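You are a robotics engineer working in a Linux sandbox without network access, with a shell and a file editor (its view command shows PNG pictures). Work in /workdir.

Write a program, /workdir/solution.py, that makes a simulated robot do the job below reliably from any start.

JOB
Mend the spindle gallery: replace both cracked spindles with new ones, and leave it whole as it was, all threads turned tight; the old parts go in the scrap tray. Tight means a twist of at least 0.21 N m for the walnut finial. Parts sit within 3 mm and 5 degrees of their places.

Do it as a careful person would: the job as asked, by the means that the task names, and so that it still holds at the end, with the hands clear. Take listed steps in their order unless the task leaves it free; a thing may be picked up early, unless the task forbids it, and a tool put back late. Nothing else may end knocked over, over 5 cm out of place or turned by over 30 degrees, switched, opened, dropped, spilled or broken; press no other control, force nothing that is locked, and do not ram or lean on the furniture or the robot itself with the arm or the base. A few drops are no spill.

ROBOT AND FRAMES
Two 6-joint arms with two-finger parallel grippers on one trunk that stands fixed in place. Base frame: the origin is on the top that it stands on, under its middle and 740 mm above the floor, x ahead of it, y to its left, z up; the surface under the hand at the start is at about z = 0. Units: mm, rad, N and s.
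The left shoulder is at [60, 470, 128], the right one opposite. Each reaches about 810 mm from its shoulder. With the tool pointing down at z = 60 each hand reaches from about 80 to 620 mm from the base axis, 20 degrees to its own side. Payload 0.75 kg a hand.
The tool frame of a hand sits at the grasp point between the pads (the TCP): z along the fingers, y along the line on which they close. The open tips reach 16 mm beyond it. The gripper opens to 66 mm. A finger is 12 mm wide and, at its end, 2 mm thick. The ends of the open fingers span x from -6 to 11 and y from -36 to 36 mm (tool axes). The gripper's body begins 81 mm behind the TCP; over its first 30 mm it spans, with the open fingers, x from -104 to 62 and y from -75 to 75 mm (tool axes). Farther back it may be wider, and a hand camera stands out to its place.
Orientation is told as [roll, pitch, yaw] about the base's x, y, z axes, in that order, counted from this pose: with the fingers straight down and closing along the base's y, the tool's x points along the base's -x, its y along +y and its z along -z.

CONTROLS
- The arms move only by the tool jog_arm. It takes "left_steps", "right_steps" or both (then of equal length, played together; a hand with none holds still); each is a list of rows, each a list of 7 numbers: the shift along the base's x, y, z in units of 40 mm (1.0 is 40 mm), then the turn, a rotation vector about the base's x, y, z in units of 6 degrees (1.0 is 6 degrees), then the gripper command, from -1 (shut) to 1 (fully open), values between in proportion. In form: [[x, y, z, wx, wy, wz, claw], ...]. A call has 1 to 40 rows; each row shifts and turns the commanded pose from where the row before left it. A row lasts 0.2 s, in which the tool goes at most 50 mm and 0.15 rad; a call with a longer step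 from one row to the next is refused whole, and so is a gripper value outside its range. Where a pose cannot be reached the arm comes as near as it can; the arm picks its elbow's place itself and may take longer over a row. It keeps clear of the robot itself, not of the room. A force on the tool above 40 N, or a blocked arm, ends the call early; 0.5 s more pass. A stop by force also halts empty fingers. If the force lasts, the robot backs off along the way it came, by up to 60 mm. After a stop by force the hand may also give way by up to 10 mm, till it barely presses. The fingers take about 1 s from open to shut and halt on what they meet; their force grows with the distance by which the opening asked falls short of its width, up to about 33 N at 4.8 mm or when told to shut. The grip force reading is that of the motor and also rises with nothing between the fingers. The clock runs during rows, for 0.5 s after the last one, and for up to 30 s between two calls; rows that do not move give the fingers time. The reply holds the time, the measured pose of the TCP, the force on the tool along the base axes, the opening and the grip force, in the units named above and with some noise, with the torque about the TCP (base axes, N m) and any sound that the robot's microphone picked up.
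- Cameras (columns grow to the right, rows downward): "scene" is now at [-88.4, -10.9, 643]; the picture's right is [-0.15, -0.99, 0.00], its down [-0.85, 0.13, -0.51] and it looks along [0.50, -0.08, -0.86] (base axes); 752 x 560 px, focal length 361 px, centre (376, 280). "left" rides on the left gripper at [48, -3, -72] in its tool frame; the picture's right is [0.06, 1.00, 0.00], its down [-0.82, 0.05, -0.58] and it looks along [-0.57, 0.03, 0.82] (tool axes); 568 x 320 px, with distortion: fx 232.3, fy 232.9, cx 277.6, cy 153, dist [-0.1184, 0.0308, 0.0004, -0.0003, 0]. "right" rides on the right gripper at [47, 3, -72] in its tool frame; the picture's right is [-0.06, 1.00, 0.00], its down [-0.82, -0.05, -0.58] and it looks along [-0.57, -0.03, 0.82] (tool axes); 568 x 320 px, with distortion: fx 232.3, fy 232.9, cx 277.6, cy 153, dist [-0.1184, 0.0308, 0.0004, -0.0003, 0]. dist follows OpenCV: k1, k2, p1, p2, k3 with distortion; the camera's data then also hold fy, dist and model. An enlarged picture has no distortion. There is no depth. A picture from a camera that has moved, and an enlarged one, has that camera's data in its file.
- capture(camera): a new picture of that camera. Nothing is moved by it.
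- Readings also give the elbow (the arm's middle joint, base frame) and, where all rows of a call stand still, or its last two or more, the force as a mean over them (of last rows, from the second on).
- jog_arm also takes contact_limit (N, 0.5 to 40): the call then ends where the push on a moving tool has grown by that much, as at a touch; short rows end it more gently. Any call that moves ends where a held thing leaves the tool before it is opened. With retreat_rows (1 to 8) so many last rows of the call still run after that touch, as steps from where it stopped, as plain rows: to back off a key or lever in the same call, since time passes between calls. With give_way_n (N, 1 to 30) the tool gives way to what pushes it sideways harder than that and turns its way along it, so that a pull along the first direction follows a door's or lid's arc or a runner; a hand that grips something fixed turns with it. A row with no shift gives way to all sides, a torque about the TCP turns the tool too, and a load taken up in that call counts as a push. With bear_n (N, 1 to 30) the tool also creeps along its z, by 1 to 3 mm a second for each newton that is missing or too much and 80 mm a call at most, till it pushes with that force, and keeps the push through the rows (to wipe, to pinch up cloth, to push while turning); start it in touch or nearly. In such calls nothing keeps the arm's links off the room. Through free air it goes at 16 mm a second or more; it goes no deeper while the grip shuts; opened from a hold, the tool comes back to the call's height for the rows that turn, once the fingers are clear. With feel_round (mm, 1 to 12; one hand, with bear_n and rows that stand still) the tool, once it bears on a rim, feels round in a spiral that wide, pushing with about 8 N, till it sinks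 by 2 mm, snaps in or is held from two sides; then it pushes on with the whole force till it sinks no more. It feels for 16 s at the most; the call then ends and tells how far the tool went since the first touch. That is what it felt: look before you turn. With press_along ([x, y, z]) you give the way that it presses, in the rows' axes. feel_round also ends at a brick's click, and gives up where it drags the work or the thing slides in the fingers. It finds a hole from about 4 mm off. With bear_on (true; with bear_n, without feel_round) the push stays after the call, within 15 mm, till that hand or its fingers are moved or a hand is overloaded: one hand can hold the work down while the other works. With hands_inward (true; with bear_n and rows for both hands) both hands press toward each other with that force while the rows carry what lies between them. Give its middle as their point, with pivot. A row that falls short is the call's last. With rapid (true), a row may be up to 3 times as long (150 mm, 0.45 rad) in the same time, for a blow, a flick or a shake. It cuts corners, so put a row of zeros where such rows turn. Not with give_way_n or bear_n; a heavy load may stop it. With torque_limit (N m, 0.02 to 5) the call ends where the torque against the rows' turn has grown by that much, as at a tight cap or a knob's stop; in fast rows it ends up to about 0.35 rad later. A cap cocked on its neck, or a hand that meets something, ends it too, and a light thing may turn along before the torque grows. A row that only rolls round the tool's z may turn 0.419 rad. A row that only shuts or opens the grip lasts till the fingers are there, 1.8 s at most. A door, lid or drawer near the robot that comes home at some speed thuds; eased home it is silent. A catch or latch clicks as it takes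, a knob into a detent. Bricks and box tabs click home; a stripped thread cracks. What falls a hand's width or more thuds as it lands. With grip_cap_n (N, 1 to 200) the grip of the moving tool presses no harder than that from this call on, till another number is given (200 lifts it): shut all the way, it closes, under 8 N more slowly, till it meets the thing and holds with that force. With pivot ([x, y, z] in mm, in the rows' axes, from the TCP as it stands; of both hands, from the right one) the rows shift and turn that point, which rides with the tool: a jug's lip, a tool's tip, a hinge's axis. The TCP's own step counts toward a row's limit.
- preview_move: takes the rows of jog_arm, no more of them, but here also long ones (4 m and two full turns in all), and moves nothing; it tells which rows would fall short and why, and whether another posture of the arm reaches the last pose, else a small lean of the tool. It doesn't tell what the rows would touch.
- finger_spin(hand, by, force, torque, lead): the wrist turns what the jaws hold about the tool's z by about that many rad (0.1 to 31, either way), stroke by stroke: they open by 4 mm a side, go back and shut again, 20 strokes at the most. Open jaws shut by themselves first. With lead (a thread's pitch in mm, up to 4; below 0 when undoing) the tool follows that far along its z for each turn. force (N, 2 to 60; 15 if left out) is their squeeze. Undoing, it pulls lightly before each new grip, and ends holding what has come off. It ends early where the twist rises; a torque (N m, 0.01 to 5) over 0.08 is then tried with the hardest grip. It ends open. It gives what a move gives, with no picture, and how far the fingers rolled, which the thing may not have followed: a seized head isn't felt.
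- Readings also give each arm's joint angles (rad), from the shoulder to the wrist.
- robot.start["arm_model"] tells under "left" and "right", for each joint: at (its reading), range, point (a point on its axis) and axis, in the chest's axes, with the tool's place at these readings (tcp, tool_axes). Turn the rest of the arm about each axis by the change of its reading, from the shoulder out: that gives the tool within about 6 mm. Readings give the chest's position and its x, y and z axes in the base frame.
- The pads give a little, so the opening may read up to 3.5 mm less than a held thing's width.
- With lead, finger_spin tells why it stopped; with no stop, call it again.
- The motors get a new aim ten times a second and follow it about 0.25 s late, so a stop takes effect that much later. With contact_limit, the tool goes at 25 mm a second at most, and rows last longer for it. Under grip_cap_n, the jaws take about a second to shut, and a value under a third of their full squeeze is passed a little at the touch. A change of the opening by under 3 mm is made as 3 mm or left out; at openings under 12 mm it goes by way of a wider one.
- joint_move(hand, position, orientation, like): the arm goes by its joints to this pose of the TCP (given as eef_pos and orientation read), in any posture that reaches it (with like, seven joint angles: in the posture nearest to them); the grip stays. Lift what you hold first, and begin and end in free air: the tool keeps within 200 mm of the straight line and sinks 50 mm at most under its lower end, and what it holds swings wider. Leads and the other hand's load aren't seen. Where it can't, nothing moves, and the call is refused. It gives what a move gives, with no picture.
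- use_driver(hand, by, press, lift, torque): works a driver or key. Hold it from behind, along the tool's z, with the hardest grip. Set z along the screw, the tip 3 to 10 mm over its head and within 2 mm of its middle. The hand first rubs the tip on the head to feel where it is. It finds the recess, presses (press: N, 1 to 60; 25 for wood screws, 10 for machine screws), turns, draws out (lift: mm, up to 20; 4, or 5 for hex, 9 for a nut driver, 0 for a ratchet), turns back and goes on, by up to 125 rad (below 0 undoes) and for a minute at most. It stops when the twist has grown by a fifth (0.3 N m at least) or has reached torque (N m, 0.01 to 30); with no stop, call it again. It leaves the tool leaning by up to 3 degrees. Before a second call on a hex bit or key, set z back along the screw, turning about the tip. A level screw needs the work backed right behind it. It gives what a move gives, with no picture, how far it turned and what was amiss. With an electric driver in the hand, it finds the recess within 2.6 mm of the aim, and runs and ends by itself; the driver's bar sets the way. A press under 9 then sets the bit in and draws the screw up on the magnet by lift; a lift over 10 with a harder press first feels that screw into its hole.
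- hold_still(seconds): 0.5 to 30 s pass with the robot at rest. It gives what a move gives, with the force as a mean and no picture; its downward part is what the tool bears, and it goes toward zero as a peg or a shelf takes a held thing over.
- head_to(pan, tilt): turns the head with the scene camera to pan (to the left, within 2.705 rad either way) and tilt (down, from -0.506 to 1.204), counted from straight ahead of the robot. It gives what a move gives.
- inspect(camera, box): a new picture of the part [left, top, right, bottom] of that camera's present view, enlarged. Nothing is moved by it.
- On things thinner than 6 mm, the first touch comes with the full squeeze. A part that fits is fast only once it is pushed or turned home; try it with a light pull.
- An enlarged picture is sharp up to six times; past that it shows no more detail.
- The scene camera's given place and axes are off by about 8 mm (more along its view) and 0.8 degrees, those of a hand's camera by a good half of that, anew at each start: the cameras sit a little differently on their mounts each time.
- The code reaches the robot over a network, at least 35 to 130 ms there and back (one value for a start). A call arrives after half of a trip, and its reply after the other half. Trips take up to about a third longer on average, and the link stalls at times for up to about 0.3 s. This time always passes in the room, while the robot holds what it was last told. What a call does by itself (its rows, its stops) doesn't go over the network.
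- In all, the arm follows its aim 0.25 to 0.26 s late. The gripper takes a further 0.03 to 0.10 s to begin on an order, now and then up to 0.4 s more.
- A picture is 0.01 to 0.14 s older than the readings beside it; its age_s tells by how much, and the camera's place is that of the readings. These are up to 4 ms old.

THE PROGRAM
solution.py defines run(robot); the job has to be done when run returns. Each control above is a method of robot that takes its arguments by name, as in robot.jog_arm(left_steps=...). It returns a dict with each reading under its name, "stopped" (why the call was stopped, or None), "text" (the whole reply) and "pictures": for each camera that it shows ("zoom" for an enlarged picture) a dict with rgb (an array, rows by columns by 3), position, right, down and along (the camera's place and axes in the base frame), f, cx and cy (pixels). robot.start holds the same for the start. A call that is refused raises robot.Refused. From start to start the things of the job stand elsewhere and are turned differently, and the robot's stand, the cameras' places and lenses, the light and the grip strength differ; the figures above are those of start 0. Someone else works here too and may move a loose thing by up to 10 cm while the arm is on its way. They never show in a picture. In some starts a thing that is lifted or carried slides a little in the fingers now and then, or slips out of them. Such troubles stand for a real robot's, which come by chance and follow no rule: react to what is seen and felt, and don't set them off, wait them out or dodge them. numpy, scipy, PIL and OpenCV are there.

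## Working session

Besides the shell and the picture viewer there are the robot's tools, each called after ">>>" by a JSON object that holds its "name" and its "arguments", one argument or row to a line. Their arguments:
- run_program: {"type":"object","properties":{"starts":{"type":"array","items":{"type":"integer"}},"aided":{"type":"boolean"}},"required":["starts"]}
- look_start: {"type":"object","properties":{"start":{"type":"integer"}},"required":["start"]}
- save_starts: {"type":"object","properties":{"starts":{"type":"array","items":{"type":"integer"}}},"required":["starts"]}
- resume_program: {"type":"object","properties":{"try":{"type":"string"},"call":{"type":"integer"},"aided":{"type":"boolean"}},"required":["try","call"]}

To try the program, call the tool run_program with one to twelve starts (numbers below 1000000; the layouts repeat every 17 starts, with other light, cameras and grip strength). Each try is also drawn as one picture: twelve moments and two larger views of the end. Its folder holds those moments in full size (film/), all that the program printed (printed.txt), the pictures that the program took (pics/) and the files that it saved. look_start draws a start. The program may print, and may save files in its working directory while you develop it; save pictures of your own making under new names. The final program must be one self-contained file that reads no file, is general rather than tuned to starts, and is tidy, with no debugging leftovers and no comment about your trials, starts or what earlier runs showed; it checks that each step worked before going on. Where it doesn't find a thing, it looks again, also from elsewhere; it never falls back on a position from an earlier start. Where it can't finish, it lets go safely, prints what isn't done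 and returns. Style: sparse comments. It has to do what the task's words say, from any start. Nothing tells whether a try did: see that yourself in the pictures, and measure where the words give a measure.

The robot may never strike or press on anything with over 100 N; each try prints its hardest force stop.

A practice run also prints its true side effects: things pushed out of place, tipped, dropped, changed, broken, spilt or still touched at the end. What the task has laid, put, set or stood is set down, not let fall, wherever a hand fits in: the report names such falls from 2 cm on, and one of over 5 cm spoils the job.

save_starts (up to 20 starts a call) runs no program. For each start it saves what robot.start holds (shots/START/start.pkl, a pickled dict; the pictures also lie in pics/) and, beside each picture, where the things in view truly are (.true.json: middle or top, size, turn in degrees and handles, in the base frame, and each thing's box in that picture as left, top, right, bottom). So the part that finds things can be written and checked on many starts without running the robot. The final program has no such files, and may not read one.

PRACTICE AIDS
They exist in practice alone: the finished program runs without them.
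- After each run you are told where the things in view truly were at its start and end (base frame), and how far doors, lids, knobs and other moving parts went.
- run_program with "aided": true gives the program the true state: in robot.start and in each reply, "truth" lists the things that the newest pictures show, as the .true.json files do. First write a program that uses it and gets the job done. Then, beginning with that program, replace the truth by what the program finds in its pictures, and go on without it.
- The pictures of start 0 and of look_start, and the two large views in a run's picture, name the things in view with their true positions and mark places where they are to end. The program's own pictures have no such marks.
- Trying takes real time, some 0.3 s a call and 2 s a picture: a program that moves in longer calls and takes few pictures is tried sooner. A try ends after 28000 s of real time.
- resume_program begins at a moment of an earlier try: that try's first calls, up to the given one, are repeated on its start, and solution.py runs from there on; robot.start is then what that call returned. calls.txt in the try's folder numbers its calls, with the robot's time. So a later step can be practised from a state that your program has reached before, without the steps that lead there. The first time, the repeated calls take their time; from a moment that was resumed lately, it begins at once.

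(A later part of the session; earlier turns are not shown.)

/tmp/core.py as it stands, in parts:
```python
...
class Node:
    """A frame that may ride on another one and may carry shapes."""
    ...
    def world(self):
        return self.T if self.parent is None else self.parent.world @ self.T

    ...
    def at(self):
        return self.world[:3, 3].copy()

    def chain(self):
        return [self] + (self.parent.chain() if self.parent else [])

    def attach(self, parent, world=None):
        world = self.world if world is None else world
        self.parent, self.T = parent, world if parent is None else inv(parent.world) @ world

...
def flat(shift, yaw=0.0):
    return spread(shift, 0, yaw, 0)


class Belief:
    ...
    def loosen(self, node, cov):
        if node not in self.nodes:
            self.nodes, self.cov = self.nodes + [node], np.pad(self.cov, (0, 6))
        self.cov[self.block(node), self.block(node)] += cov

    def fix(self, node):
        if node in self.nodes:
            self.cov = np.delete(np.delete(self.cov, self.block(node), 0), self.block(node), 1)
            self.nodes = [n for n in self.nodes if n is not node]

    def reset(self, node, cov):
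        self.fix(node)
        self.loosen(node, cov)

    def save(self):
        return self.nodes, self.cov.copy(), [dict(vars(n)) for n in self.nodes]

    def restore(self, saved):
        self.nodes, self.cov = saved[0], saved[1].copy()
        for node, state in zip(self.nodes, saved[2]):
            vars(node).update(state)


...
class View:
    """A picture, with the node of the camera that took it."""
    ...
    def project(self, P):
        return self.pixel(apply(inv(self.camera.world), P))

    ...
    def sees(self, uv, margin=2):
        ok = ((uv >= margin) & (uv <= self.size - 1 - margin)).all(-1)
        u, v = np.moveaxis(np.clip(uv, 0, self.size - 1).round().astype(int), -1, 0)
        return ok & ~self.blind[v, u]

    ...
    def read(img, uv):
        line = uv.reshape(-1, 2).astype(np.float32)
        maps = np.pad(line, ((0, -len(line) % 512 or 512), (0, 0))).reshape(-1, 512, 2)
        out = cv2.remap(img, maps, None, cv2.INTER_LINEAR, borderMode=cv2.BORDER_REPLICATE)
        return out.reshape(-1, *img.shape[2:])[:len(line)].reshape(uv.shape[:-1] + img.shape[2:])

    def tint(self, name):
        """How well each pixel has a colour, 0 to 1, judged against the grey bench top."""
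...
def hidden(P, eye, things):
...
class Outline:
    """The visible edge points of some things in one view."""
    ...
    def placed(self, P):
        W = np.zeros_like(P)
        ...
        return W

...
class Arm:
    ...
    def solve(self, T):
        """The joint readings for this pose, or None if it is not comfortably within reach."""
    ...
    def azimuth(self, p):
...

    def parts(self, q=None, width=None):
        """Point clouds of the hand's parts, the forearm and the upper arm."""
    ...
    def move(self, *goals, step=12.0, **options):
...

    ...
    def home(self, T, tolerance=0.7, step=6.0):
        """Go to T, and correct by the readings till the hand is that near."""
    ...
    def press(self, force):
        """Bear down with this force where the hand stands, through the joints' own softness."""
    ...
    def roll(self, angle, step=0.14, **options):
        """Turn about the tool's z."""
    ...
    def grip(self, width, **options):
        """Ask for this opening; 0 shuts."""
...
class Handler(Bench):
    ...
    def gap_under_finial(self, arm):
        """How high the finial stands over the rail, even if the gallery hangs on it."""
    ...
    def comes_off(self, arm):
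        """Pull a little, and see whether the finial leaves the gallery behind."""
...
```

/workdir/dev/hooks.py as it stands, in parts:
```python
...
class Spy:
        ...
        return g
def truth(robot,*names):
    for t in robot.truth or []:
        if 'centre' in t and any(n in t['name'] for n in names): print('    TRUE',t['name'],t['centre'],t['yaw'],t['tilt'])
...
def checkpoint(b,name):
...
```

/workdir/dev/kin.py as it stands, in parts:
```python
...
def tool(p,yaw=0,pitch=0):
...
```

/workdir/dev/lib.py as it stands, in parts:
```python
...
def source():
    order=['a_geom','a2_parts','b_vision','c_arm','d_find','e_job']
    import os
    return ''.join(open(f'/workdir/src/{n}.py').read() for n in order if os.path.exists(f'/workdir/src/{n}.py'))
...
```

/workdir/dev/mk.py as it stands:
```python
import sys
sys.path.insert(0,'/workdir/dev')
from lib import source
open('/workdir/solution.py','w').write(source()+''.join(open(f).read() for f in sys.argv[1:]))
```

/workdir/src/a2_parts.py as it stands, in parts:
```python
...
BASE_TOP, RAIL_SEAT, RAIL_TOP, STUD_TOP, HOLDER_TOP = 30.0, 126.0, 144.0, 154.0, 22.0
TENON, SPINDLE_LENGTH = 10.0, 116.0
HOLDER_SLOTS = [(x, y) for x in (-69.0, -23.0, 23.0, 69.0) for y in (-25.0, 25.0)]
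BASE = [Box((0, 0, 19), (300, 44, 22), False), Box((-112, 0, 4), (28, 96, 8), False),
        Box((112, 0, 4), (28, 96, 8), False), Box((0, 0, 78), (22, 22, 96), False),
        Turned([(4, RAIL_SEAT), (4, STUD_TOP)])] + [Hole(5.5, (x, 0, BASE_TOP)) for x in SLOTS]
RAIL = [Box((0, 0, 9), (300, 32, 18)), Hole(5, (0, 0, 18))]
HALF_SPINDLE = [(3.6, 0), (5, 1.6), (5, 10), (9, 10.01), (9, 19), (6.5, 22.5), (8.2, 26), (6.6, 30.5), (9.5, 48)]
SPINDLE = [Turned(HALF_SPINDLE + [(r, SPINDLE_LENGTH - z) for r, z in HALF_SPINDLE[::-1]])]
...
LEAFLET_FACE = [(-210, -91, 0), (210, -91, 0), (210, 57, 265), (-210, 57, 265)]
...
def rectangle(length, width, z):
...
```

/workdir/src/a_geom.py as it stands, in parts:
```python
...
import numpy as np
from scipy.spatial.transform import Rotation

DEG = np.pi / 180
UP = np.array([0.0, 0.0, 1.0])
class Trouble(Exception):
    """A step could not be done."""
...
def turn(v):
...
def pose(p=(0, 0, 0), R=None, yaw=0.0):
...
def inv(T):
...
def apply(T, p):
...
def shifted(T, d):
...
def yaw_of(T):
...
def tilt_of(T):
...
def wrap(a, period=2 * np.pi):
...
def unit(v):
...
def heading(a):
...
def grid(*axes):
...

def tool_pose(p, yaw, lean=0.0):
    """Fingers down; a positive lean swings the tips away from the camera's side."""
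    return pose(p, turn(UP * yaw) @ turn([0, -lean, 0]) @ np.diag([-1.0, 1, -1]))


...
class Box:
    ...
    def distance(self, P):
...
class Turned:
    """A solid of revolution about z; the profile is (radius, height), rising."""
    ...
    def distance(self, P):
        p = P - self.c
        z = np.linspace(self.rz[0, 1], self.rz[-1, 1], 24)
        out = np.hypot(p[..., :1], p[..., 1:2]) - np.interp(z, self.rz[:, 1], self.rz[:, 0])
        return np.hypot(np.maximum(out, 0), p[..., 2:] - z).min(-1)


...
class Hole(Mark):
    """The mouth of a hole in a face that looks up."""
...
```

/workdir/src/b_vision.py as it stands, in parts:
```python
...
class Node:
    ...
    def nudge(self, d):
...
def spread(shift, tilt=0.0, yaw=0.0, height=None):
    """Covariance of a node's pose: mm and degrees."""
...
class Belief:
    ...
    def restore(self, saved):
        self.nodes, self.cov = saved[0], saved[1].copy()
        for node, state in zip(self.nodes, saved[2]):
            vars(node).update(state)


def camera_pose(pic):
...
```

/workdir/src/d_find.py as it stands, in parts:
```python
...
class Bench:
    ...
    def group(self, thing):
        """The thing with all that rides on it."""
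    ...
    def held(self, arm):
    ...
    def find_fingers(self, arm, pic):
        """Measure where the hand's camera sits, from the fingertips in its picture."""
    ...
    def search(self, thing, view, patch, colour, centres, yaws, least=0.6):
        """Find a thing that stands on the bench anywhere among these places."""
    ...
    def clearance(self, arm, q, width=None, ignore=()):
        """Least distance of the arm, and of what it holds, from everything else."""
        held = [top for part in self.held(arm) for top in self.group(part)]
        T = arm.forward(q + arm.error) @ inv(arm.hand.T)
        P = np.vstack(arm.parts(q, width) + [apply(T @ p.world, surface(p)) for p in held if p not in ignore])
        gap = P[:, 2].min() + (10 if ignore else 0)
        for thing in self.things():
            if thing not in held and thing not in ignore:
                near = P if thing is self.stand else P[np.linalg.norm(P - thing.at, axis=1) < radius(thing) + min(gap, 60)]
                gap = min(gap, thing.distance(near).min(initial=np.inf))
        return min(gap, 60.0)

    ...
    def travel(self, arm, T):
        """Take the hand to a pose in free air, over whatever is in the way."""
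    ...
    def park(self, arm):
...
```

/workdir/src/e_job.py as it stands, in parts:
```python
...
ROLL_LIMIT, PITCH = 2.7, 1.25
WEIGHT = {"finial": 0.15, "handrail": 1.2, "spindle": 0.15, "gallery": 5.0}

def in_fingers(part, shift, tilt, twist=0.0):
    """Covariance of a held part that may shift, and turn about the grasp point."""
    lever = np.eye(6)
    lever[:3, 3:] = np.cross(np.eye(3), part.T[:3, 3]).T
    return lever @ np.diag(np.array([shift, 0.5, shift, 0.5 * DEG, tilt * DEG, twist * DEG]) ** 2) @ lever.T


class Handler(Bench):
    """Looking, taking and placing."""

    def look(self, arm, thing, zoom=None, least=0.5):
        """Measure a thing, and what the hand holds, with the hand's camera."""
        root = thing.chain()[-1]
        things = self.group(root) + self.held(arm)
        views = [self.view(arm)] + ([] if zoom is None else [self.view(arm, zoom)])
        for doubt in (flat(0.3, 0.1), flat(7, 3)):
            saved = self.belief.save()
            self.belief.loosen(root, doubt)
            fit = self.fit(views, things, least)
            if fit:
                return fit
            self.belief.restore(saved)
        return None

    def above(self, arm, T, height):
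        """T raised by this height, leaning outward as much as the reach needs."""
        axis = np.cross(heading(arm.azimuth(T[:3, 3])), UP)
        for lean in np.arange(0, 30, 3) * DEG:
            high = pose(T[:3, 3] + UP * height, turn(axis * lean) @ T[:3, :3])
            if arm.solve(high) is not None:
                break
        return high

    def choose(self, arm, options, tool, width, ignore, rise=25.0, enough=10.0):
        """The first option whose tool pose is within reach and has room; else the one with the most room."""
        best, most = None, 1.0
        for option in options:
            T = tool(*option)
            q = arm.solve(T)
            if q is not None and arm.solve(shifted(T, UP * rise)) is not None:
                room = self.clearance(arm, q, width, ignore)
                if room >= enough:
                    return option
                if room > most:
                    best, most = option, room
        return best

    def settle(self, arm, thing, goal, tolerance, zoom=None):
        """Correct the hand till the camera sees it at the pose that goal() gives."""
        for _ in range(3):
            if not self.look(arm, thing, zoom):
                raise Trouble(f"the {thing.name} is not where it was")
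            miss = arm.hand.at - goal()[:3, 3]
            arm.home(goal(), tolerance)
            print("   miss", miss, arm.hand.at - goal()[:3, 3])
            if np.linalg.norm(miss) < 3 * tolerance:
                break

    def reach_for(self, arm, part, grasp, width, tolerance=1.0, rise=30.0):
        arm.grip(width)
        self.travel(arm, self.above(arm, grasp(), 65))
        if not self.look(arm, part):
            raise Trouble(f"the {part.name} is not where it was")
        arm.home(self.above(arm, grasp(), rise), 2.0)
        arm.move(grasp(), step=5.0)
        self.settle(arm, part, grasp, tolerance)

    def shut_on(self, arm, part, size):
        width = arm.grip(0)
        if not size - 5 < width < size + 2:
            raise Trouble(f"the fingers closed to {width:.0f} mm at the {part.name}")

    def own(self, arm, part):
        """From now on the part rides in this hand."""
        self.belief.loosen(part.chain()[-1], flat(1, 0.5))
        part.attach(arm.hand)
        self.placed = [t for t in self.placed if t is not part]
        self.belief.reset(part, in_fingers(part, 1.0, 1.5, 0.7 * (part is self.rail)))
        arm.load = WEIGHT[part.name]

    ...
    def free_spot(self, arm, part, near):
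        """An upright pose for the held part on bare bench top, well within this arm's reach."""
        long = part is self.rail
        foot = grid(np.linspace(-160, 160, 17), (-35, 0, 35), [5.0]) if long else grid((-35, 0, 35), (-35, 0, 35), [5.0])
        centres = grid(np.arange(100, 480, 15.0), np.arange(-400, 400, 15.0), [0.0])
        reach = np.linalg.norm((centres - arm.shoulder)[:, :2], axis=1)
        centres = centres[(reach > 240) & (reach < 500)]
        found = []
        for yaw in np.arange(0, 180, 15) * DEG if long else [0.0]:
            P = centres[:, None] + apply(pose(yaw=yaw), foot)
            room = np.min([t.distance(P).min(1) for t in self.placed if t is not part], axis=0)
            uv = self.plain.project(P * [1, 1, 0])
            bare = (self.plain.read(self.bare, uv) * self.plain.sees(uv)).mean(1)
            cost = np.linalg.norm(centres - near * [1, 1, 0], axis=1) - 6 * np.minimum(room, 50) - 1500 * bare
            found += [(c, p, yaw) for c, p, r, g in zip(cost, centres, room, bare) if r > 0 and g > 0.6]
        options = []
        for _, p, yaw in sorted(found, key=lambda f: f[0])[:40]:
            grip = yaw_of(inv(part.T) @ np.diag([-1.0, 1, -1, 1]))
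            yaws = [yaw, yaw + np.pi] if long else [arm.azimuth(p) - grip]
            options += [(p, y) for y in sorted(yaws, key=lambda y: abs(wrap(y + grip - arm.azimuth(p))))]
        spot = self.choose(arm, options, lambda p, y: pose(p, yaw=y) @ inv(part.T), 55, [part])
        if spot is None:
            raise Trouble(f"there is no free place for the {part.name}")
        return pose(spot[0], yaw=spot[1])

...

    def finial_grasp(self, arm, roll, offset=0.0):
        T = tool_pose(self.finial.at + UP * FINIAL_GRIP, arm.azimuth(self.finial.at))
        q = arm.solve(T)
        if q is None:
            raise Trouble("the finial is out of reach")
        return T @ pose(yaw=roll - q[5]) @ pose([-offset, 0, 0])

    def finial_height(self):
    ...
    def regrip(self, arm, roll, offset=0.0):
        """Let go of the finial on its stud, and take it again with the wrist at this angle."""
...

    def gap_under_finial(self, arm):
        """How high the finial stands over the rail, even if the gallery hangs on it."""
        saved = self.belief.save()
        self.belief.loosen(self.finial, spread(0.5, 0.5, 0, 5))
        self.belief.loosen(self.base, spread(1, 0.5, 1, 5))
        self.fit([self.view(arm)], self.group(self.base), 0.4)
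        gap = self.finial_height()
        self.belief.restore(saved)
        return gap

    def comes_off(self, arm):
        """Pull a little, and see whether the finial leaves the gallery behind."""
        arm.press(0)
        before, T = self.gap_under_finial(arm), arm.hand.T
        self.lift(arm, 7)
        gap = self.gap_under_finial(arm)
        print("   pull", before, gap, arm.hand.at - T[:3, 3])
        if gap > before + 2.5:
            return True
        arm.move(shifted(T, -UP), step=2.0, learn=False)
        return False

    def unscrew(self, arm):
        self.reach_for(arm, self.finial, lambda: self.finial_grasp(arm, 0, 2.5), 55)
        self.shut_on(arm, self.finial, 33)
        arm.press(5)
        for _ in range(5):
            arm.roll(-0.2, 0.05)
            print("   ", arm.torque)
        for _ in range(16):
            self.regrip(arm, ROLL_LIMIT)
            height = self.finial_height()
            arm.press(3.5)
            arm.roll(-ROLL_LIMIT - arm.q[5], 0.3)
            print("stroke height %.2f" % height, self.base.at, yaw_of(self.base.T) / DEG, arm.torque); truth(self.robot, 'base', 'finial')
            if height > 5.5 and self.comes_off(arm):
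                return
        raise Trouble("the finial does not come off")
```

View /tmp/m.png

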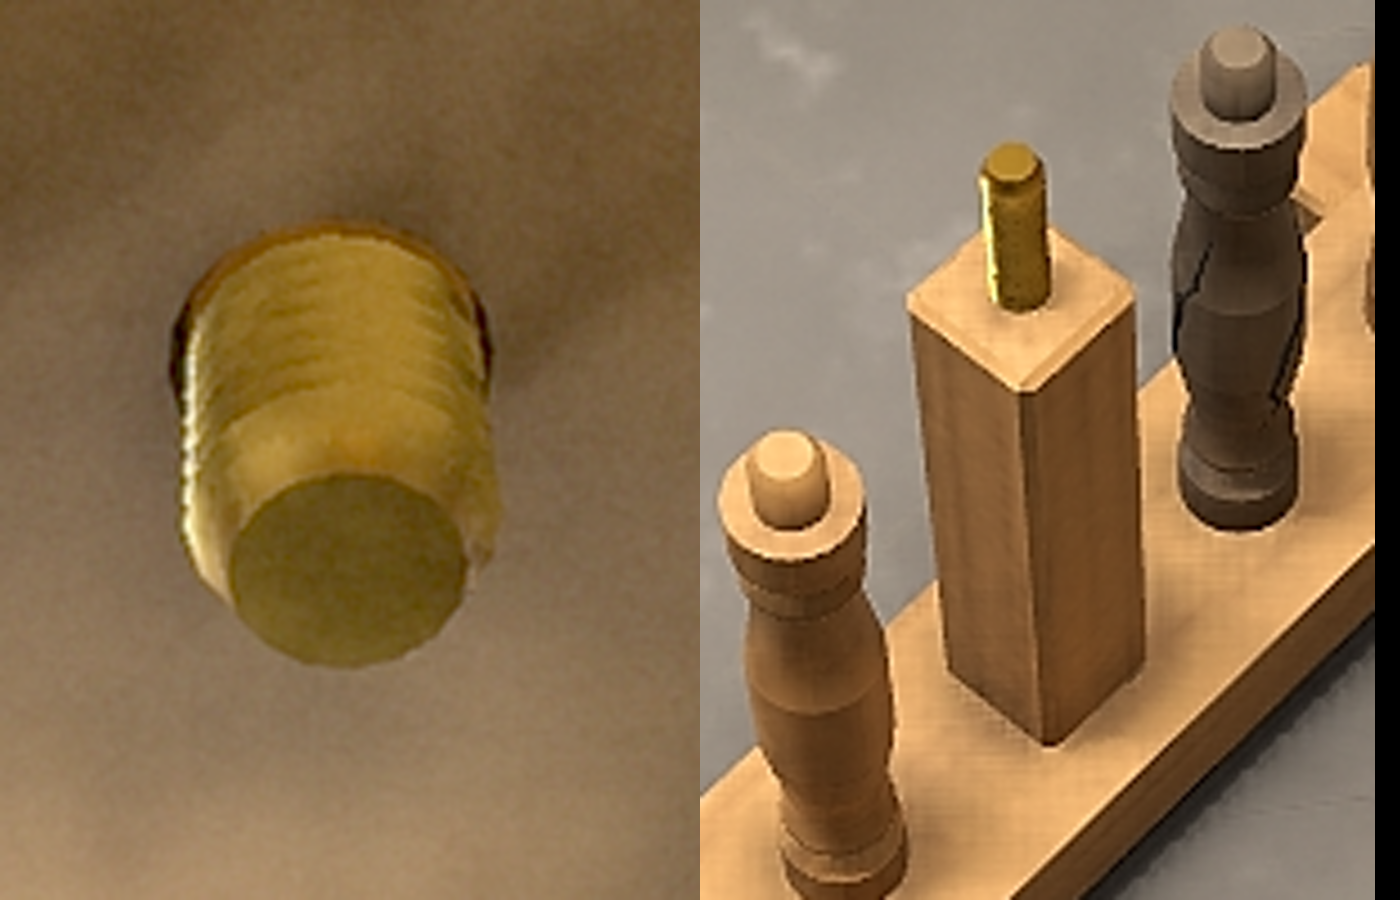

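```bash
cd /workdir && python3 - <<'E'
p='src/a2_parts.py'; s=open(p).read()
s=s.replace("Box((0, 0, 78), (22, 22, 96), False)","Box((0, 0, 78), (21, 21, 96), False)").replace("Turned([(4, RAIL_SEAT), (4, STUD_TOP)])","Turned([(4, RAIL_SEAT), (4, STUD_TOP - 2), (3, STUD_TOP)])").replace("Hole(5, (0, 0, 18))","Hole(4.5, (0, 0, 18))")
open(p,'w').write(s)
p='src/a_geom.py'; s=open(p).read()
s=s.replace('''        z = np.linspace(self.rz[0, 1], self.rz[-1, 1], 24)
''','''        z = np.clip(p[..., 2:] + [-25, -12, -5, 0, 5, 12, 25], self.rz[0, 1], self.rz[-1, 1])
''')
s=s.replace('''def tool_pose(''','''def tool_yaw(T):
    return np.arctan2(-T[0, 1], T[1, 1])


def tool_pose(''')
s=s.replace("from scipy.spatial.transform","from scipy.spatial.distance import cdist\nfrom scipy.spatial.transform")
open(p,'w').write(s)
p='src/d_find.py'; s=open(p).read()
s=s.replace('''        gap = P[:, 2].min() + (10 if ignore else 0)
''','''        other = self.left if arm is self.right else self.right
        gap = min(P[:, 2].min() + (10 if ignore else 0), cdist(P, np.vstack(other.parts())).min() - 10)
''')
open(p,'w').write(s)
E
cat > src/e_hand.py <<'E'


# ---------------------------------------------------------------- handling

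WEIGHT = {"finial": 0.15, "handrail": 1.2, "spindle": 0.15, "gallery": 4.6}
PAD_MIDDLE = 2.5


def in_fingers(part, shift, tilt, twist=0.0):
    """Covariance of a held part that may shift, and turn about the grasp point."""
    lever = np.eye(6)
    lever[:3, 3:] = np.cross(np.eye(3), part.T[:3, 3]).T
    return lever @ np.diag(np.array([shift, 0.5, shift, 0.5 * DEG, tilt * DEG, twist * DEG]) ** 2) @ lever.T


def grasp_at(p, yaw, lean=0.0):
    return tool_pose(p, yaw, lean) @ pose([-PAD_MIDDLE, 0, 0])


def upright_at(part, p, yaw):
    """The tool pose, with this yaw, that holds a round part upright at p."""
    back = inv(part.T)
    return pose(p, yaw=yaw - tool_yaw(back)) @ back


def turns(first, step=15):
    """All yaws, the nearest to the first one first."""
    return [first + a * DEG for a in sorted(range(-180, 180, step), key=abs)]


class Handler(Bench):
    """Looking, taking and placing."""

    def look(self, arm, thing, zoom=None, least=0.5):
        """Measure a thing, and what the hand holds, with the hand's camera."""
        root = thing.chain()[-1]
        things = [t for t in self.group(root) if t.shapes]
        things += [p for p in self.held(arm) if p not in things]
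        views = [self.view(arm)] + ([] if zoom is None else [self.view(arm, zoom)])
        for doubt in (flat(0.3, 0.1), flat(7, 3)):
            saved = self.belief.save()
            if root in self.placed:
                self.belief.loosen(root, doubt)
            fit = self.fit(views, things, least)
            if fit:
                return fit
            self.belief.restore(saved)
        return None

    def above(self, arm, T, height):
        """T raised by this height, leaning outward as much as the reach needs."""
        axis = np.cross(heading(arm.azimuth(T[:3, 3])), UP)
        for lean in np.arange(0, 30, 3) * DEG:
            high = pose(T[:3, 3] + UP * height, turn(axis * lean) @ T[:3, :3])
            if arm.solve(high) is not None:
                break
        return high

    def choose(self, arm, options, tool, width, ignore, rise=25.0, enough=10.0):
        """The first option whose tool pose is within reach and has room; else the one with the most room."""
        best, most = None, 1.0
        for option in options:
            T = tool(*option)
            q = arm.solve(T)
            if q is not None and abs(q[5]) < 2.8 and arm.solve(shifted(T, UP * rise)) is not None:
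                room = self.clearance(arm, q, width, ignore)
                if room >= enough:
                    return option
                if room > most:
                    best, most = option, room
        return best

    def settle(self, arm, thing, goal, tolerance, zoom=None):
        """Correct the hand till the camera sees it at the pose that goal() gives."""
        for _ in range(3):
            if not self.look(arm, thing, zoom):
                raise Trouble(f"the {thing.name} is not where it was")
            miss = arm.hand.at - goal()[:3, 3]
            arm.home(goal(), tolerance)
            print("   miss", miss, arm.hand.at - goal()[:3, 3])
            if np.linalg.norm(miss) < 3 * tolerance:
                break

    def reach_for(self, arm, part, grasp, width, tolerance=1.0, rise=30.0):
        arm.grip(width)
        self.travel(arm, self.above(arm, grasp(), 65))
        if not self.look(arm, part):
            raise Trouble(f"the {part.name} is not where it was")
        arm.home(self.above(arm, grasp(), rise), 2.0)
        arm.move(grasp(), step=5.0)
        self.settle(arm, part, grasp, tolerance)

    def shut_on(self, arm, part, size):
        width = arm.grip(0)
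        if not size - 5 < width < size + 2:
            raise Trouble(f"the fingers closed to {width:.0f} mm at the {part.name}")

    def own(self, arm, part):
        """From now on the part rides in this hand."""
        root = part.chain()[-1]
        if root in self.placed:
            self.belief.loosen(root, flat(1, 0.5))
        part.attach(arm.hand)
        self.placed = [t for t in self.placed if t is not part]
        self.belief.reset(part, in_fingers(part, 1.0, 1.5, 0.7 * (part is self.rail)))
        arm.load = WEIGHT[part.name]

    def disown(self, arm, part, parent, T):
        part.parent, part.T, arm.load = parent, T, 0.0
        self.belief.fix(part)
        if parent is None:
            self.placed = self.placed + [part]
        self.belief.loosen(part.chain()[-1], flat(1.5, 0.7 * (part is not self.finial or parent is not None)))

    def lift(self, arm, height):
        arm.move(shifted(arm.hand.T, UP * min(height, 30)), *[self.above(arm, arm.hand.T, height)] * (height > 30),
                 step=3.0, learn=False)

    def room_map(self, heights, things):
        """For places on the bench, the distance to the things that reach up to these heights."""
        xs, ys = np.arange(-100, 700, 5.0), np.arange(-600, 600, 5.0)
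        cells = grid(xs, ys, [0.0])
        gaps = np.min([t.distance(cells + UP * z) for t in things for z in heights], axis=0)
        room = 5 * cv2.distanceTransform((gaps > 3).reshape(len(xs), -1).astype(np.uint8), cv2.DIST_L2, 5)
        return lambda P: View.read(room, np.stack([P[..., 1] - ys[0], P[..., 0] - xs[0]], -1) / 5)

    def free_spots(self, arm, part, reserved=()):
        """Poses for a part on bare bench top within this arm's reach, the best first."""
        things = [t for t in self.placed if t is not part] + list(reserved)
        low, tall = self.room_map((5, 20), things), self.room_map((80, 125), things)
        long = part is self.rail
        foot = grid(np.linspace(-150, 150, 21), (-16, 16), [0.0]) if long else np.zeros((0, 3))
        foot = np.vstack([foot, grid((-20, 20), (-40, 0, 40), [0.0])])
        body = grid(np.linspace(-85, 85, 5), np.linspace(-75, 75, 5), [0.0])
        centres = grid(np.arange(70, 520, 10.0), np.arange(-420, 420, 10.0), [0.0])
        reach = np.linalg.norm((centres - arm.shoulder)[:, :2], axis=1)
        centres = centres[(reach > 220) & (reach < 500)]
        found = []
        for yaw in np.arange(0, 180, 10) * DEG:
            P, Q = (centres[:, None] + apply(pose(yaw=yaw), points) for points in (foot, body))
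            room = np.minimum(low(P).min(1), tall(Q).min(1) + 5)
            uv = self.plain.project(P)
            bare = (self.plain.read(self.bare, uv) * self.plain.sees(uv)).mean(1)
            cost = 0.3 * np.linalg.norm(centres - self.base.at, axis=1) - 6 * np.minimum(room, 45) - 600 * bare
            found += [(c, p, yaw) for c, p, r, g in zip(cost, centres, room, bare) if r > 14 and g > 0.6]
        return [pose(p, yaw=yaw) for _, p, yaw in sorted(found, key=lambda f: f[0])[:30]]

    def put_aside(self, arm, part, width, reserved=()):
        options = [(spot @ pose(yaw=k * np.pi),) for spot in self.free_spots(arm, part, reserved) for k in (0, 1)]
        spot = self.choose(arm, options, lambda T: T @ inv(part.T), width, [part])
        if spot is None:
            raise Trouble(f"there is no free place for the {part.name}")
        spot = spot[0]
        print("   spot", spot[:3, 3], yaw_of(spot) / DEG)
        self.travel(arm, shifted(spot @ inv(part.T), UP * 35))
        self.belief.loosen(part, in_fingers(part, 2, 2))
        self.fit([self.view(arm)], [part])
        T = spot @ inv(part.T)
        arm.home(shifted(T, UP * 10), 1.5)
        arm.move(shifted(T, -UP * 3), step=2.0, learn=False)
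        print("   down", part.at)
        if part.at[2] > 4:
            raise Trouble(f"the {part.name} does not come down on the bench")
        rest = pose(part.at * [1, 1, 0], yaw=yaw_of(part.world))
        arm.press(0)
        arm.grip(width)
        self.disown(arm, part, None, rest)
        self.lift(arm, 45)
        self.look(arm, part)
E
python3 - <<'E'
s=open('/workdir/src/e_job.py').read()
fin=s[s.index("    def finial_grasp("):]
fin=fin.replace('''            arm.roll(-0.2, 0.05)
            print("   ", arm.torque)
''','''            arm.roll(-0.2, 0.05)
''').replace("; truth(self.robot, 'base', 'finial')","")
fin=fin.replace('''        gap = self.finial_height()
        self.belief.restore(saved)
        return gap
''','''        gap, self.in_hand = self.finial_height(), inv(arm.hand.T) @ self.finial.world
        self.belief.restore(saved)
        return gap
''').replace('''        if gap > before + 2.5:
            return True
''','''        if gap > before + 2.5:
            self.finial.attach(self.base, arm.hand.T @ self.in_hand)
            self.own(arm, self.finial)
            return True
''')
open('/workdir/src/f_job.py','w').write('''

# ---------------------------------------------------------------- the job

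FINIAL_GRIP, RAIL_GRIP, COLLAR_GRIP, BELLY = 22.5, 20.0, 104.0, 58.0
ROLL_LIMIT, THREAD_LENGTH, TIGHT = 2.7, 7.3, 0.33


class Repair(Handler):
    def survey(self):
        for arm in self.arms:
            self.find_fingers(arm, self.robot.start["pictures"][arm.side])
        for arm in self.arms:
            self.park(arm)
        view = self.plain = self.view()
        self.bare = view.tint("grey")
        centres, yaws = grid(np.arange(80, 560, 5.0), np.arange(-450, 450, 5.0), [0.0]), np.arange(-180, 0, 4) * DEG
        self.search(self.base, view, rectangle(300, 32, RAIL_TOP), "wood", centres, yaws)
        self.search(self.holder, view, rectangle(184, 96, HOLDER_TOP), "wood", centres, yaws + np.pi / 2)
        self.search(self.tray, view, rectangle(130, 190, 30), "red", centres, yaws)
        self.search(self.leaflet, view, LEAFLET_FACE, "pale", grid(np.arange(380, 760, 8.0), np.arange(-250, 250, 8.0), [0.0]),
                    np.arange(-135, -45, 3) * DEG)
        self.fit([self.gallery_view()], self.group(self.base))
        self.find_spares()

    def gallery_view(self):
        return self.view(around=apply(self.base.world, grid((-160, 160), (-50, 50), (0, 180))))

    def find_spares(self):
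        view = self.view(around=apply(self.holder.world, grid((-100, 100), (-50, 50), (0, 130))))
        self.fit([view], [self.holder])
        spares = [Node("spindle", pose((x, y, HOLDER_TOP - TENON)), SPINDLE, self.holder) for x, y in HOLDER_SLOTS]
        shares = []
        for spare in spares:
            outline = Outline(view, [spare])
            offset, clear = outline.search(view.project(outline.placed(outline.P)), 2.0)
            shares.append(((np.abs(offset) < 2.0) & (clear > 0.25)).sum() / max(40, len(offset)))
        print("   spares", np.array(shares))
        self.spares = [spares[i] for i in np.argsort(shares)[-2:]]
        self.parts += self.spares
        self.fit([view], self.group(self.holder))

    def find_cracked(self):
        """The slots of the two spindles that are greyer than the others."""
        view = self.gallery_view()
        self.fit([view], self.group(self.base))
        warmth = {}
        for x, spindle in self.spindles.items():
            P = apply(spindle.world, grid((-3, 0, 3), (-3, 0, 3), np.arange(30, 112, 6.0)))
            uv = view.project(P)
            seen = view.sees(uv) & ~hidden(P, view.camera.at, [t for t in self.things() if t is not spindle])
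            r, _, b = view.read(view.smooth, uv[seen]).T + 4
            warmth[x] = np.median(np.log(r / b))
        print("   warmth", np.array(list(warmth.values())))
        return sorted(warmth, key=warmth.get)[:2]

    # ------------------------------------------------------------ the finial

'''+fin+'''
    def take_finial(self, arm):
        part = self.finial
        yaw, = self.choose(arm, [(y,) for y in turns(arm.azimuth(part.at))],
                           lambda y: tool_pose(part.at + UP * FINIAL_GRIP, y), 55, [part])
        self.reach_for(arm, part, lambda: tool_pose(part.at + UP * FINIAL_GRIP, yaw), 55, 0.6)
        self.shut_on(arm, part, 33)
        self.own(arm, part)
        self.lift(arm, 40)

    def start_thread(self, arm):
        part = self.finial

        def over(height):
            p = apply(self.base.world, UP * (RAIL_TOP + height))
            T = upright_at(part, p, arm.azimuth(p))
            return upright_at(part, p, arm.azimuth(p) + ROLL_LIMIT + arm.solve(T)[5])

        self.travel(arm, self.above(arm, over(10) @ pose([-30, 0, 0]), 30))
        self.look(arm, self.base)
        arm.move(over(14))
        self.settle(arm, self.base, lambda: over(13), 0.5)
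        truth(self.robot, "base", "finial")
        arm.move(over(THREAD_LENGTH - 3), step=1.5, learn=False)
        self.look(arm, self.base)
        print("   on stud", apply(inv(self.base.world), part.at), part.T[:3, 3]); truth(self.robot, "base", "finial")
        arm.press(3.5)
        arm.roll(ROLL_LIMIT - arm.q[5], 0.2, torque_limit=0.2)
        self.look(arm, self.base)
        print("   turned", apply(inv(self.base.world), part.at), part.T[:3, 3], arm.torque); truth(self.robot, "base", "finial")
        self.disown(arm, part, self.base, pose(UP * (RAIL_TOP + self.finial_height())))

    def run_down(self, arm):
        for _ in range(12):
            self.regrip(arm, -ROLL_LIMIT)
            height = self.finial_height()
            arm.press(3.5)
            stopped = arm.roll(ROLL_LIMIT - arm.q[5], 0.25 if height > 2 else 0.1, torque_limit=0.15)
            print("stroke height %.2f" % height, self.base.at, yaw_of(self.base.T) / DEG, arm.torque, arm.q[5]); truth(self.robot, "base", "finial")
            if stopped:
                return

    def tighten(self, arm):
        self.regrip(arm, 0.0, PAD_MIDDLE)
        arm.press(4.5)
        for _ in range(40):
            arm.roll(0.05, 0.05)
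            print("   q5 %.2f" % arm.q[5], arm.torque, arm.width, [t["yaw"] for t in self.robot.truth or [] if "finial" in t["name"] or "base" in t["name"]])
            if arm.torque[2] > TIGHT:
                break
        arm.roll(-0.03)
        arm.press(0)
        arm.grip(60)
        self.lift(arm, 45)

    # ------------------------------------------------------------ the handrail

    def take_rail(self, arm):
        rail = self.rail

        def grasp(k):
            return grasp_at(rail.at + UP * RAIL_GRIP, yaw_of(rail.world) + k * np.pi)

        ends = sorted((0, 1), key=lambda k: abs(wrap(yaw_of(rail.world) + k * np.pi - arm.azimuth(rail.at))))
        k, = self.choose(arm, [(k,) for k in ends], grasp, 55, self.group(rail.chain()[-1]))
        self.reach_for(arm, rail, lambda: grasp(k), 55, 0.8)
        self.shut_on(arm, rail, 32)
        self.own(arm, rail)
        self.lift(arm, 42)

    def seat_rail(self, arm):
        rail = self.rail

        def over(height, k, aside=0.0):
            return self.base.world @ pose([0, aside, RAIL_SEAT + height], yaw=k * np.pi) @ inv(rail.T)

        k = min((0, 1), key=lambda k: abs(wrap(tool_yaw(over(0, k)) - arm.azimuth(self.base.at))))
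        aside = 60 * np.sign(apply(inv(self.base.world), arm.shoulder)[1])
        self.travel(arm, self.above(arm, over(30, k, aside), 20))
        self.look(arm, self.base)
        arm.move(self.above(arm, over(30, k), 12), over(33, k))
        for _ in range(2):
            arm.home(over(32, k), 0.5)
            self.fit([self.view(arm), self.gallery_view()], self.group(self.base) + [rail])
            print("   over", apply(inv(self.base.world), rail.at), wrap(yaw_of(rail.world) - yaw_of(self.base.world), np.pi) / DEG, tilt_of(rail.world) / DEG)
        arm.home(over(32, k), 0.5)
        truth(self.robot, "base", "handrail")
        for height in (14, -3):
            arm.move(over(height, k), step=1.5, learn=False)
            self.belief.loosen(rail, in_fingers(rail, 1, 1, 0.3))
            self.belief.loosen(self.base, flat(1, 0.3))
            self.fit([self.view(arm), self.gallery_view()], self.group(self.base) + [rail])
            print("   down", apply(inv(self.base.world), rail.at), wrap(yaw_of(rail.world) - yaw_of(self.base.world), np.pi) / DEG, tilt_of(rail.world) / DEG)
            truth(self.robot, "base", "handrail")
        arm.press(0)
        arm.grip(55)
        self.disown(arm, rail, self.base, pose(UP * RAIL_SEAT, yaw=k * np.pi))
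        self.lift(arm, 45)

    # ------------------------------------------------------------ the spindles

    def slot_grasp(self, x, ignore):
        """The yaw and lean with which the left hand works at this slot."""
        p = apply(self.base.world, [x, 0, BASE_TOP - TENON + COLLAR_GRIP])
        options = [(yaw, lean * DEG) for lean in (0, 10, 20, 30) for yaw in turns(self.left.azimuth(p), 10)]
        return self.choose(self.left, options, lambda *o: grasp_at(p, *o), 36, ignore, 30, 9)

    def take_spindle(self, arm, part, yaw, lean):
        self.reach_for(arm, part, lambda: grasp_at(apply(part.world, UP * COLLAR_GRIP), yaw, lean), 36, 0.8, 35)
        self.shut_on(arm, part, 18)
        self.own(arm, part)
        self.lift(arm, 40)

    def hand_over(self, part):
        """The left hand holds the spindle out aslant, and the right hand takes it across its middle."""
        left, right = self.arms
        back = inv(part.T)

        def held_out(p, yaw, slant):
            T = pose(p, turn(UP * yaw) @ turn([0, -slant, 0])) @ pose(-UP * BELLY)
            return T @ pose(yaw=-tool_yaw(back)) @ back

        def across(T, yaw):
            z = unit(np.cross(T[:3, 2], np.cross(T[:3, 2], UP)))
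            x = T[:3, 2] * -1
            return pose(apply(T, UP * (BELLY - 4)) - 4 * z, np.array([x, np.cross(z, x), z]).T) @ pose([-PAD_MIDDLE, 0, 0])

        options = [((x, y, z), -np.pi / 2, slant * DEG) for z in (240, 290) for x in (250, 200, 320) for y in (-40, 20, -100) for slant in (45, 35)]
        options = [o for o in options if right.solve(across(held_out(*o) @ part.T, o[1])) is not None]
        option = self.choose(left, options, held_out, 18, (), 0, 30)
        print("   meet", option)
        self.travel(left, held_out(*option))
        right.grip(60)

        def grasp(short=0.0):
            return across(part.world, option[1]) @ pose(-UP * short)

        self.travel(right, grasp(70))
        self.look(right, part)
        right.move(grasp(25))
        self.look(right, part)
        right.move(grasp(), step=5)
        self.settle(right, part, grasp, 1.5)
        self.shut_on(right, part, 19)
        left.grip(45)
        self.own(right, part)
        left.load = 0.0
        left.move(shifted(left.hand.T, part.world[:3, 2] * 45), step=6)
        self.look(right, part)

    def scrap(self, part, across):
        arm = self.right

        def lying(k, height=0.0):
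            T = self.tray.world @ pose([across, 0, 13.5 + height], yaw=np.pi / 2 + k * np.pi) @ pose(R=turn([0, np.pi / 2, 0])) @ pose(-UP * BELLY)
            return min((T @ pose(yaw=a) @ inv(part.T) for a in np.arange(360) * DEG), key=lambda F: F[2, 2])

        ends = sorted((0, 1), key=lambda k: abs(wrap(tool_yaw(lying(k)) - arm.azimuth(self.tray.at))))
        k, = self.choose(arm, [(k,) for k in ends], lying, 34, [part])
        self.travel(arm, lying(k, 70))
        self.look(arm, self.tray)
        arm.home(lying(k, 12), 2.0)
        arm.move(lying(k, -2), step=2, learn=False)
        print("   down", apply(inv(self.tray.world), apply(part.world, UP * BELLY))); truth(self.robot, "crack")
        arm.press(0)
        arm.grip(34)
        self.disown(arm, part, self.tray, inv(self.tray.world) @ part.world)
        self.lift(arm, 60)

    def insert(self, part, x, yaw):
        arm = self.left

        def over(height):
            return upright_at(part, apply(self.base.world, [x, 0, BASE_TOP + height]), yaw)

        self.travel(arm, self.above(arm, over(0), 45))
        self.look(arm, self.base, apply(part.world, grid((-30, 30), (-30, 30), (-40, 40))))
        arm.move(over(20), over(4))
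        self.settle(arm, self.base, lambda: over(3), 0.5, apply(part.world, grid((-45, 45), (-45, 45), (0, 20))))
        truth(self.robot, "base", "oak spindle")
        arm.move(over(-TENON - 3), step=1.5, learn=False)
        self.belief.loosen(part, in_fingers(part, 2, 2))
        self.look(arm, self.base)
        print("   in slot", apply(inv(self.base.world), part.at), tilt_of(part.world) / DEG)
        arm.press(0)
        arm.grip(36)
        self.disown(arm, part, self.base, pose([x, 0, BASE_TOP - TENON]))
        self.spindles[x] = part
        self.lift(arm, 45)
''')
E
rm src/e_job.py; sed -i "s/'d_find','e_job'/'d_find','e_hand','f_job'/" dev/lib.py
cat > dev/x7.py <<'E'

def stage1(b):
    b.survey(); f=b.finial
    a=b.main=min(b.arms,key=lambda a:np.linalg.norm(a.shoulder-f.at))
    b.unscrew(a); b.lift(a,15)
    b.put_aside(a,f,50,[Node('ghost',b.free_spots(a,b.rail)[0],RAIL)])
    b.take_rail(a); b.put_aside(a,b.rail,55); b.park(a)
    b.cracked=b.find_cracked(); print(b.cracked)
    checkpoint(b,'1')
def stage2(b):
    for x,side in zip(b.cracked,(-28,28)):
        old=b.spindles[x]; g=b.slot_grasp(x,[old]); print('grasp',np.array(g)/DEG)
        b.take_spindle(b.left,old,*g); b.hand_over(old); b.park(b.left); b.scrap(old,side); b.park(b.right)
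    checkpoint(b,'2')
def stage3(b):
    for x,new in zip(b.cracked,b.spares):
        yaw,lean=b.slot_grasp(x,[])
        p=apply(new.world,UP*COLLAR_GRIP)
        y,=b.choose(b.left,[(y,) for y in turns(b.left.azimuth(p))],lambda y:grasp_at(p,y,lean),36,[new])
        b.take_spindle(b.left,new,y,lean); b.insert(new,x,yaw)
    b.park(b.left)
    checkpoint(b,'3')
def stage4(b):
    b.take_rail(b.main); b.seat_rail(b.main)
    checkpoint(b,'4')
def stage5(b):
    a=b.main
    b.take_finial(a); b.start_thread(a); b.run_down(a); checkpoint(b,'5'); b.tighten(a); b.park(a)
def run(robot):
    robot=Spy(robot); b=Repair(robot)
    for s in (stage1,stage2,stage3,stage4,stage5): s(b)
E
python3 dev/mk.py dev/hooks.py dev/x7.py
```

```text
(no output)
```

>>> {"name": "run_program", "arguments": {
  "starts": [0],
  "aided": true
}}

```text
start 0: the program crashed; ended at 218 s after 103 calls; force stops 0; side effects: gallery finial on the floor; picture: runs/025_start0/film.png
truly, at the start (base frame, mm): oak rail base middle [258.0, -34.0, 77.0], turned -51.0 degrees; oak spindle middle [178.0, 64.0, 78.0], turned -51.0 degrees; oak spindle middle [205.0, 232.0, 70.0], turned -90.0 degrees; oak spindle middle [231.0, -1.0, 78.0], turned -51.0 degrees; oak spindle middle [205.0, 182.0, 70.0], turned -90.0 degrees; oak spindle middle [311.0, -99.0, 78.0], turned -51.0 degrees; oak spindle middle [337.0, -131.0, 78.0], turned -51.0 degrees; oak handrail middle [258.0, -34.0, 135.0], turned -51.0 degrees; walnut finial middle [258.0, -34.0, 161.0], turned -51.0 degrees; cracked spindle middle [205.0, 31.0, 78.0], turned -51.0 degrees; cracked spindle middle [284.0, -66.0, 78.0], turned -51.0 degrees; scrap tray top [319.0, -339.0, 4.0], turned -102.0 degrees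; spindle holder middle [274.0, 207.0, 11.0], turned -90.0 degrees; leaflet middle [571.0, 58.0, 133.0], turned -106.0 degrees; scrap tray middle [319.0, -339.0, 15.0], turned -102.0 degrees
truly, at the end (base frame, mm): oak rail base middle [258.0, -41.0, 77.0], turned -109.0 degrees; oak spindle middle [299.0, 78.0, 78.0], turned -109.0 degrees; oak spindle middle [205.0, 232.0, 70.0], turned -90.0 degrees; oak spindle middle [271.0, -2.0, 78.0], turned -110.0 degrees; oak spindle middle [205.0, 182.0, 70.0], turned -90.0 degrees; oak spindle middle [230.0, -120.0, 78.0], turned -110.0 degrees; oak spindle middle [216.0, -160.0, 78.0], turned -110.0 degrees; oak handrail middle [257.0, -41.0, 135.0], turned -109.0 degrees; walnut finial middle [-811.0, -61.0, -723.0], turned -100.0 degrees; cracked spindle middle [285.0, 38.0, 78.0], turned -110.0 degrees; cracked spindle middle [243.0, -81.0, 78.0], turned -110.0 degrees; scrap tray top [319.0, -339.0, 4.0], turned -102.0 degrees; spindle holder middle [274.0, 207.0, 11.0], turned -90.0 degrees; walnut brace middle [333.0, 575.0, 18.0], turned -90.0 degrees; walnut brace middle [295.0, 575.0, 18.0], turned -90.0 degrees; walnut brace middle [371.0, 575.0, 18.0], turned -90.0 degrees
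.93 spindle 19/0.73 z 1.1
   miss [-0.1   0.48 -0.36] [-0.1   0.48 -0.36]
stroke height 5.73 [254.85 -39.09   0.  ] -49.328127230897856 [-0.43  0.21 -0.06]
  fit 23 ['right'] finial 49/0.84 gallery 104/0.77 handrai 274/0.94 spindle 174/0.84 z 0.9
  fit 24 ['right'] finial 21/0.35 gallery 101/0.80 handrai 281/0.92 spindle 145/0.78 z 0.7
   pull 7.208564191961614 7.212653944994429 [-0.02 -0.05  9.41]
  fit 25 ['right'] finial 91/0.98 gallery 45/0.80 handrai 116/0.93 spindle 18/0.72 z 0.8
   miss [-0.33  1.25  3.59] [-0.31 -0.22 -0.35]
  fit 26 ['right'] finial 97/0.99 gallery 51/0.88 handrai 119/0.93 spindle 15/0.71 z 0.6
   miss [-0.04 -0.17 -0.41] [-0.04 -0.17 -0.41]
stroke height 6.52 [254.6  -39.37   0.  ] -49.45930682141731 [ 0.04 -0.11 -0.43]
  fit 27 ['right'] finial 55/0.95 gallery 10/0.07 handrai 25/0.09 spindle 4/0.02 z 1.5
  fit 28 ['right'] finial 51/0.91 gallery 16/0.12 handrai 16/0.05 spindle 3/0.01 z 2.0
   pull 6.520298452732874 6.520298452732874 [-0.12 -0.43  6.62]
 #101 jog_arm {} [253.2 -34.7 175.5] F[0.5 1.8 1.4] M[-0.14  0.1   0.01] w51.9 g0 t214 | None | ["right joints allow a turn about the tool's z of: [5.585, -0.349]", 'heard: thud']
 #102 jog_arm {} [253.6 -34.4 175.9] F[-2.3 -3.8 -2.7] M[ 0.13 -0.16  0.03] w51.9 g0 t218 | None | ["right joints allow a turn about the tool's z of: [0.349, -5.76]", 'heard: thud']
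  fit 29 ['right'] finial 16/0.16 gallery 1/0.02 handrai 12/0.09 spindle 0/0.00 z 0.6
  fit 30 ['right'] finial 7/0.08 gallery 21/0.31 handrai 12/0.09 spindle 1/0.02 z 2.2
Traceback (most recent call last):
  File "solution.py", line 1629, in run
    for s in (stage1,stage2,stage3,stage4,stage5): s(b)
                                                   ~^^^
  File "solution.py", line 1603, in stage1
    b.unscrew(a); b.lift(a,15)
    ~~~~~~~~~^^^
  File "solution.py", line 1340, in unscrew
    self.regrip(arm, ROLL_LIMIT)
    ~~~~~~~~~~~^^^^^^^^^^^^^^^^^
  File "solution.py", line 1306, in regrip
    self.settle(arm, self.finial, lambda: self.finial_grasp(arm, roll, offset), 0.8)
    ~~~~~~~~~~~^^^^^^^^^^^^^^^^^^^^^^^^^^^^^^^^^^^^^^^^^^^^^^^^^^^^^^^^^^^^^^^^^^^^^
  File "solution.py", line 1137, in settle
    raise Trouble(f"the {thing.name} is not where it was")
<run_path>.Trouble: the finial is not where it was
```

```bash
cd /workdir && python3 - <<'E'
p='src/b_vision.py'; s=open(p).read()
s=s.replace('''            vars(node).update(state)
''','''            vars(node).update(state)
            node.nudge(np.zeros(6))
''')
open(p,'w').write(s)
p='src/f_job.py'; s=open(p).read()
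i=s.index("    def gap_under_finial("); j=s.index("    def unscrew(")
s=s[:i]+'''    def comes_off(self, arm):
        """Pull a little, and see whether the finial leaves the gallery behind."""
        finial, base = self.finial, self.base
        arm.press(0)
        self.belief.loosen(finial, spread(0, 0, 0, 1.0))
        self.belief.loosen(base, flat(1.0, 1.0))
        self.find(arm, base)
        before, start, saved = self.finial_height(), arm.hand.T, self.belief.save()
        self.own(arm, finial)
        self.lift(arm, 7)
        rise = arm.hand.at[2] - start[2, 3]
        base.T = shifted(base.T, UP * rise / 2)
        self.belief.loosen(base, spread(1, 0.5, 1, 4))
        self.belief.loosen(finial, spread(0, 0, 0, 2))
        self.find(arm, base)
        print("   pull", before, self.finial_height(), rise, base.at)
        if self.finial_height() > before + 3 and base.at[2] < 2:
            base.T = pose(base.at * [1, 1, 0], yaw=yaw_of(base.T))
            self.belief.reset(base, flat(1.5, 0.5))
            return True
        arm.load = 0.0
        arm.move(shifted(start, -UP), step=2.0, learn=False)
        self.belief.restore(saved)
        return False

'''+s[j:]
s=s.replace('''            arm.roll(-ROLL_LIMIT - arm.q[5], 0.3)
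''','''            arm.roll(-ROLL_LIMIT - arm.q[5], 0.3, torque_limit=0.2)
''')
open(p,'w').write(s)
p='src/e_hand.py'; s=open(p).read()
s=s.replace('''    def above(self''','''    def find(self, arm, thing, zoom=None):
        if not self.look(arm, thing, zoom):
            raise Trouble(f"the {thing.name} is not where it was")

    def above(self''')
s=s.replace('''            if not self.look(arm, thing, zoom):
                raise Trouble(f"the {thing.name} is not where it was")
            miss''','''            self.find(arm, thing, zoom)
            miss''').replace('''        if not self.look(arm, part):
            raise Trouble(f"the {part.name} is not where it was")
''','''        self.find(arm, part)
''')
open(p,'w').write(s)
E
cat > dev/x8.py <<'E'

def run(robot):
    robot=Spy(robot); b=Repair(robot); b.survey(); f=b.finial
    arm=b.main=min(b.arms,key=lambda a:np.linalg.norm(a.shoulder-f.at)); self=b
    def tr(): return [(t['centre'][2],t['yaw'],t['tilt']) for t in robot.truth if 'rail base' in t['name'] or 'finial' in t['name']]
    self.reach_for(arm, self.finial, lambda: self.finial_grasp(arm, 0, 2.5), 55)
    self.shut_on(arm, self.finial, 33)
    arm.press(5); arm.roll(-1.0,0.05); total=1.0
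    for _ in range(4):
        self.regrip(arm, ROLL_LIMIT); arm.press(3.5); q=arm.q[5]
        arm.roll(-ROLL_LIMIT - arm.q[5], 0.3, torque_limit=0.2); total+=q-arm.q[5]; print('total',total/2/np.pi,tr())
    checkpoint(b,'mid')
    for _ in range(4):
        self.regrip(arm, ROLL_LIMIT)
        for k in range(3):
            arm.press(3.5); q=arm.q[5]
            arm.roll(-1.8, 0.3, torque_limit=0.2); total+=q-arm.q[5]; print('total',total/2/np.pi,tr(),arm.torque)
            if b.comes_off(arm): checkpoint(b,'off'); b.view(arm); return
E
python3 dev/mk.py dev/hooks.py dev/x8.py; sed -i 's/def truth(robot/def truth(robot/' dev/hooks.py
```

```text
(no output)
```

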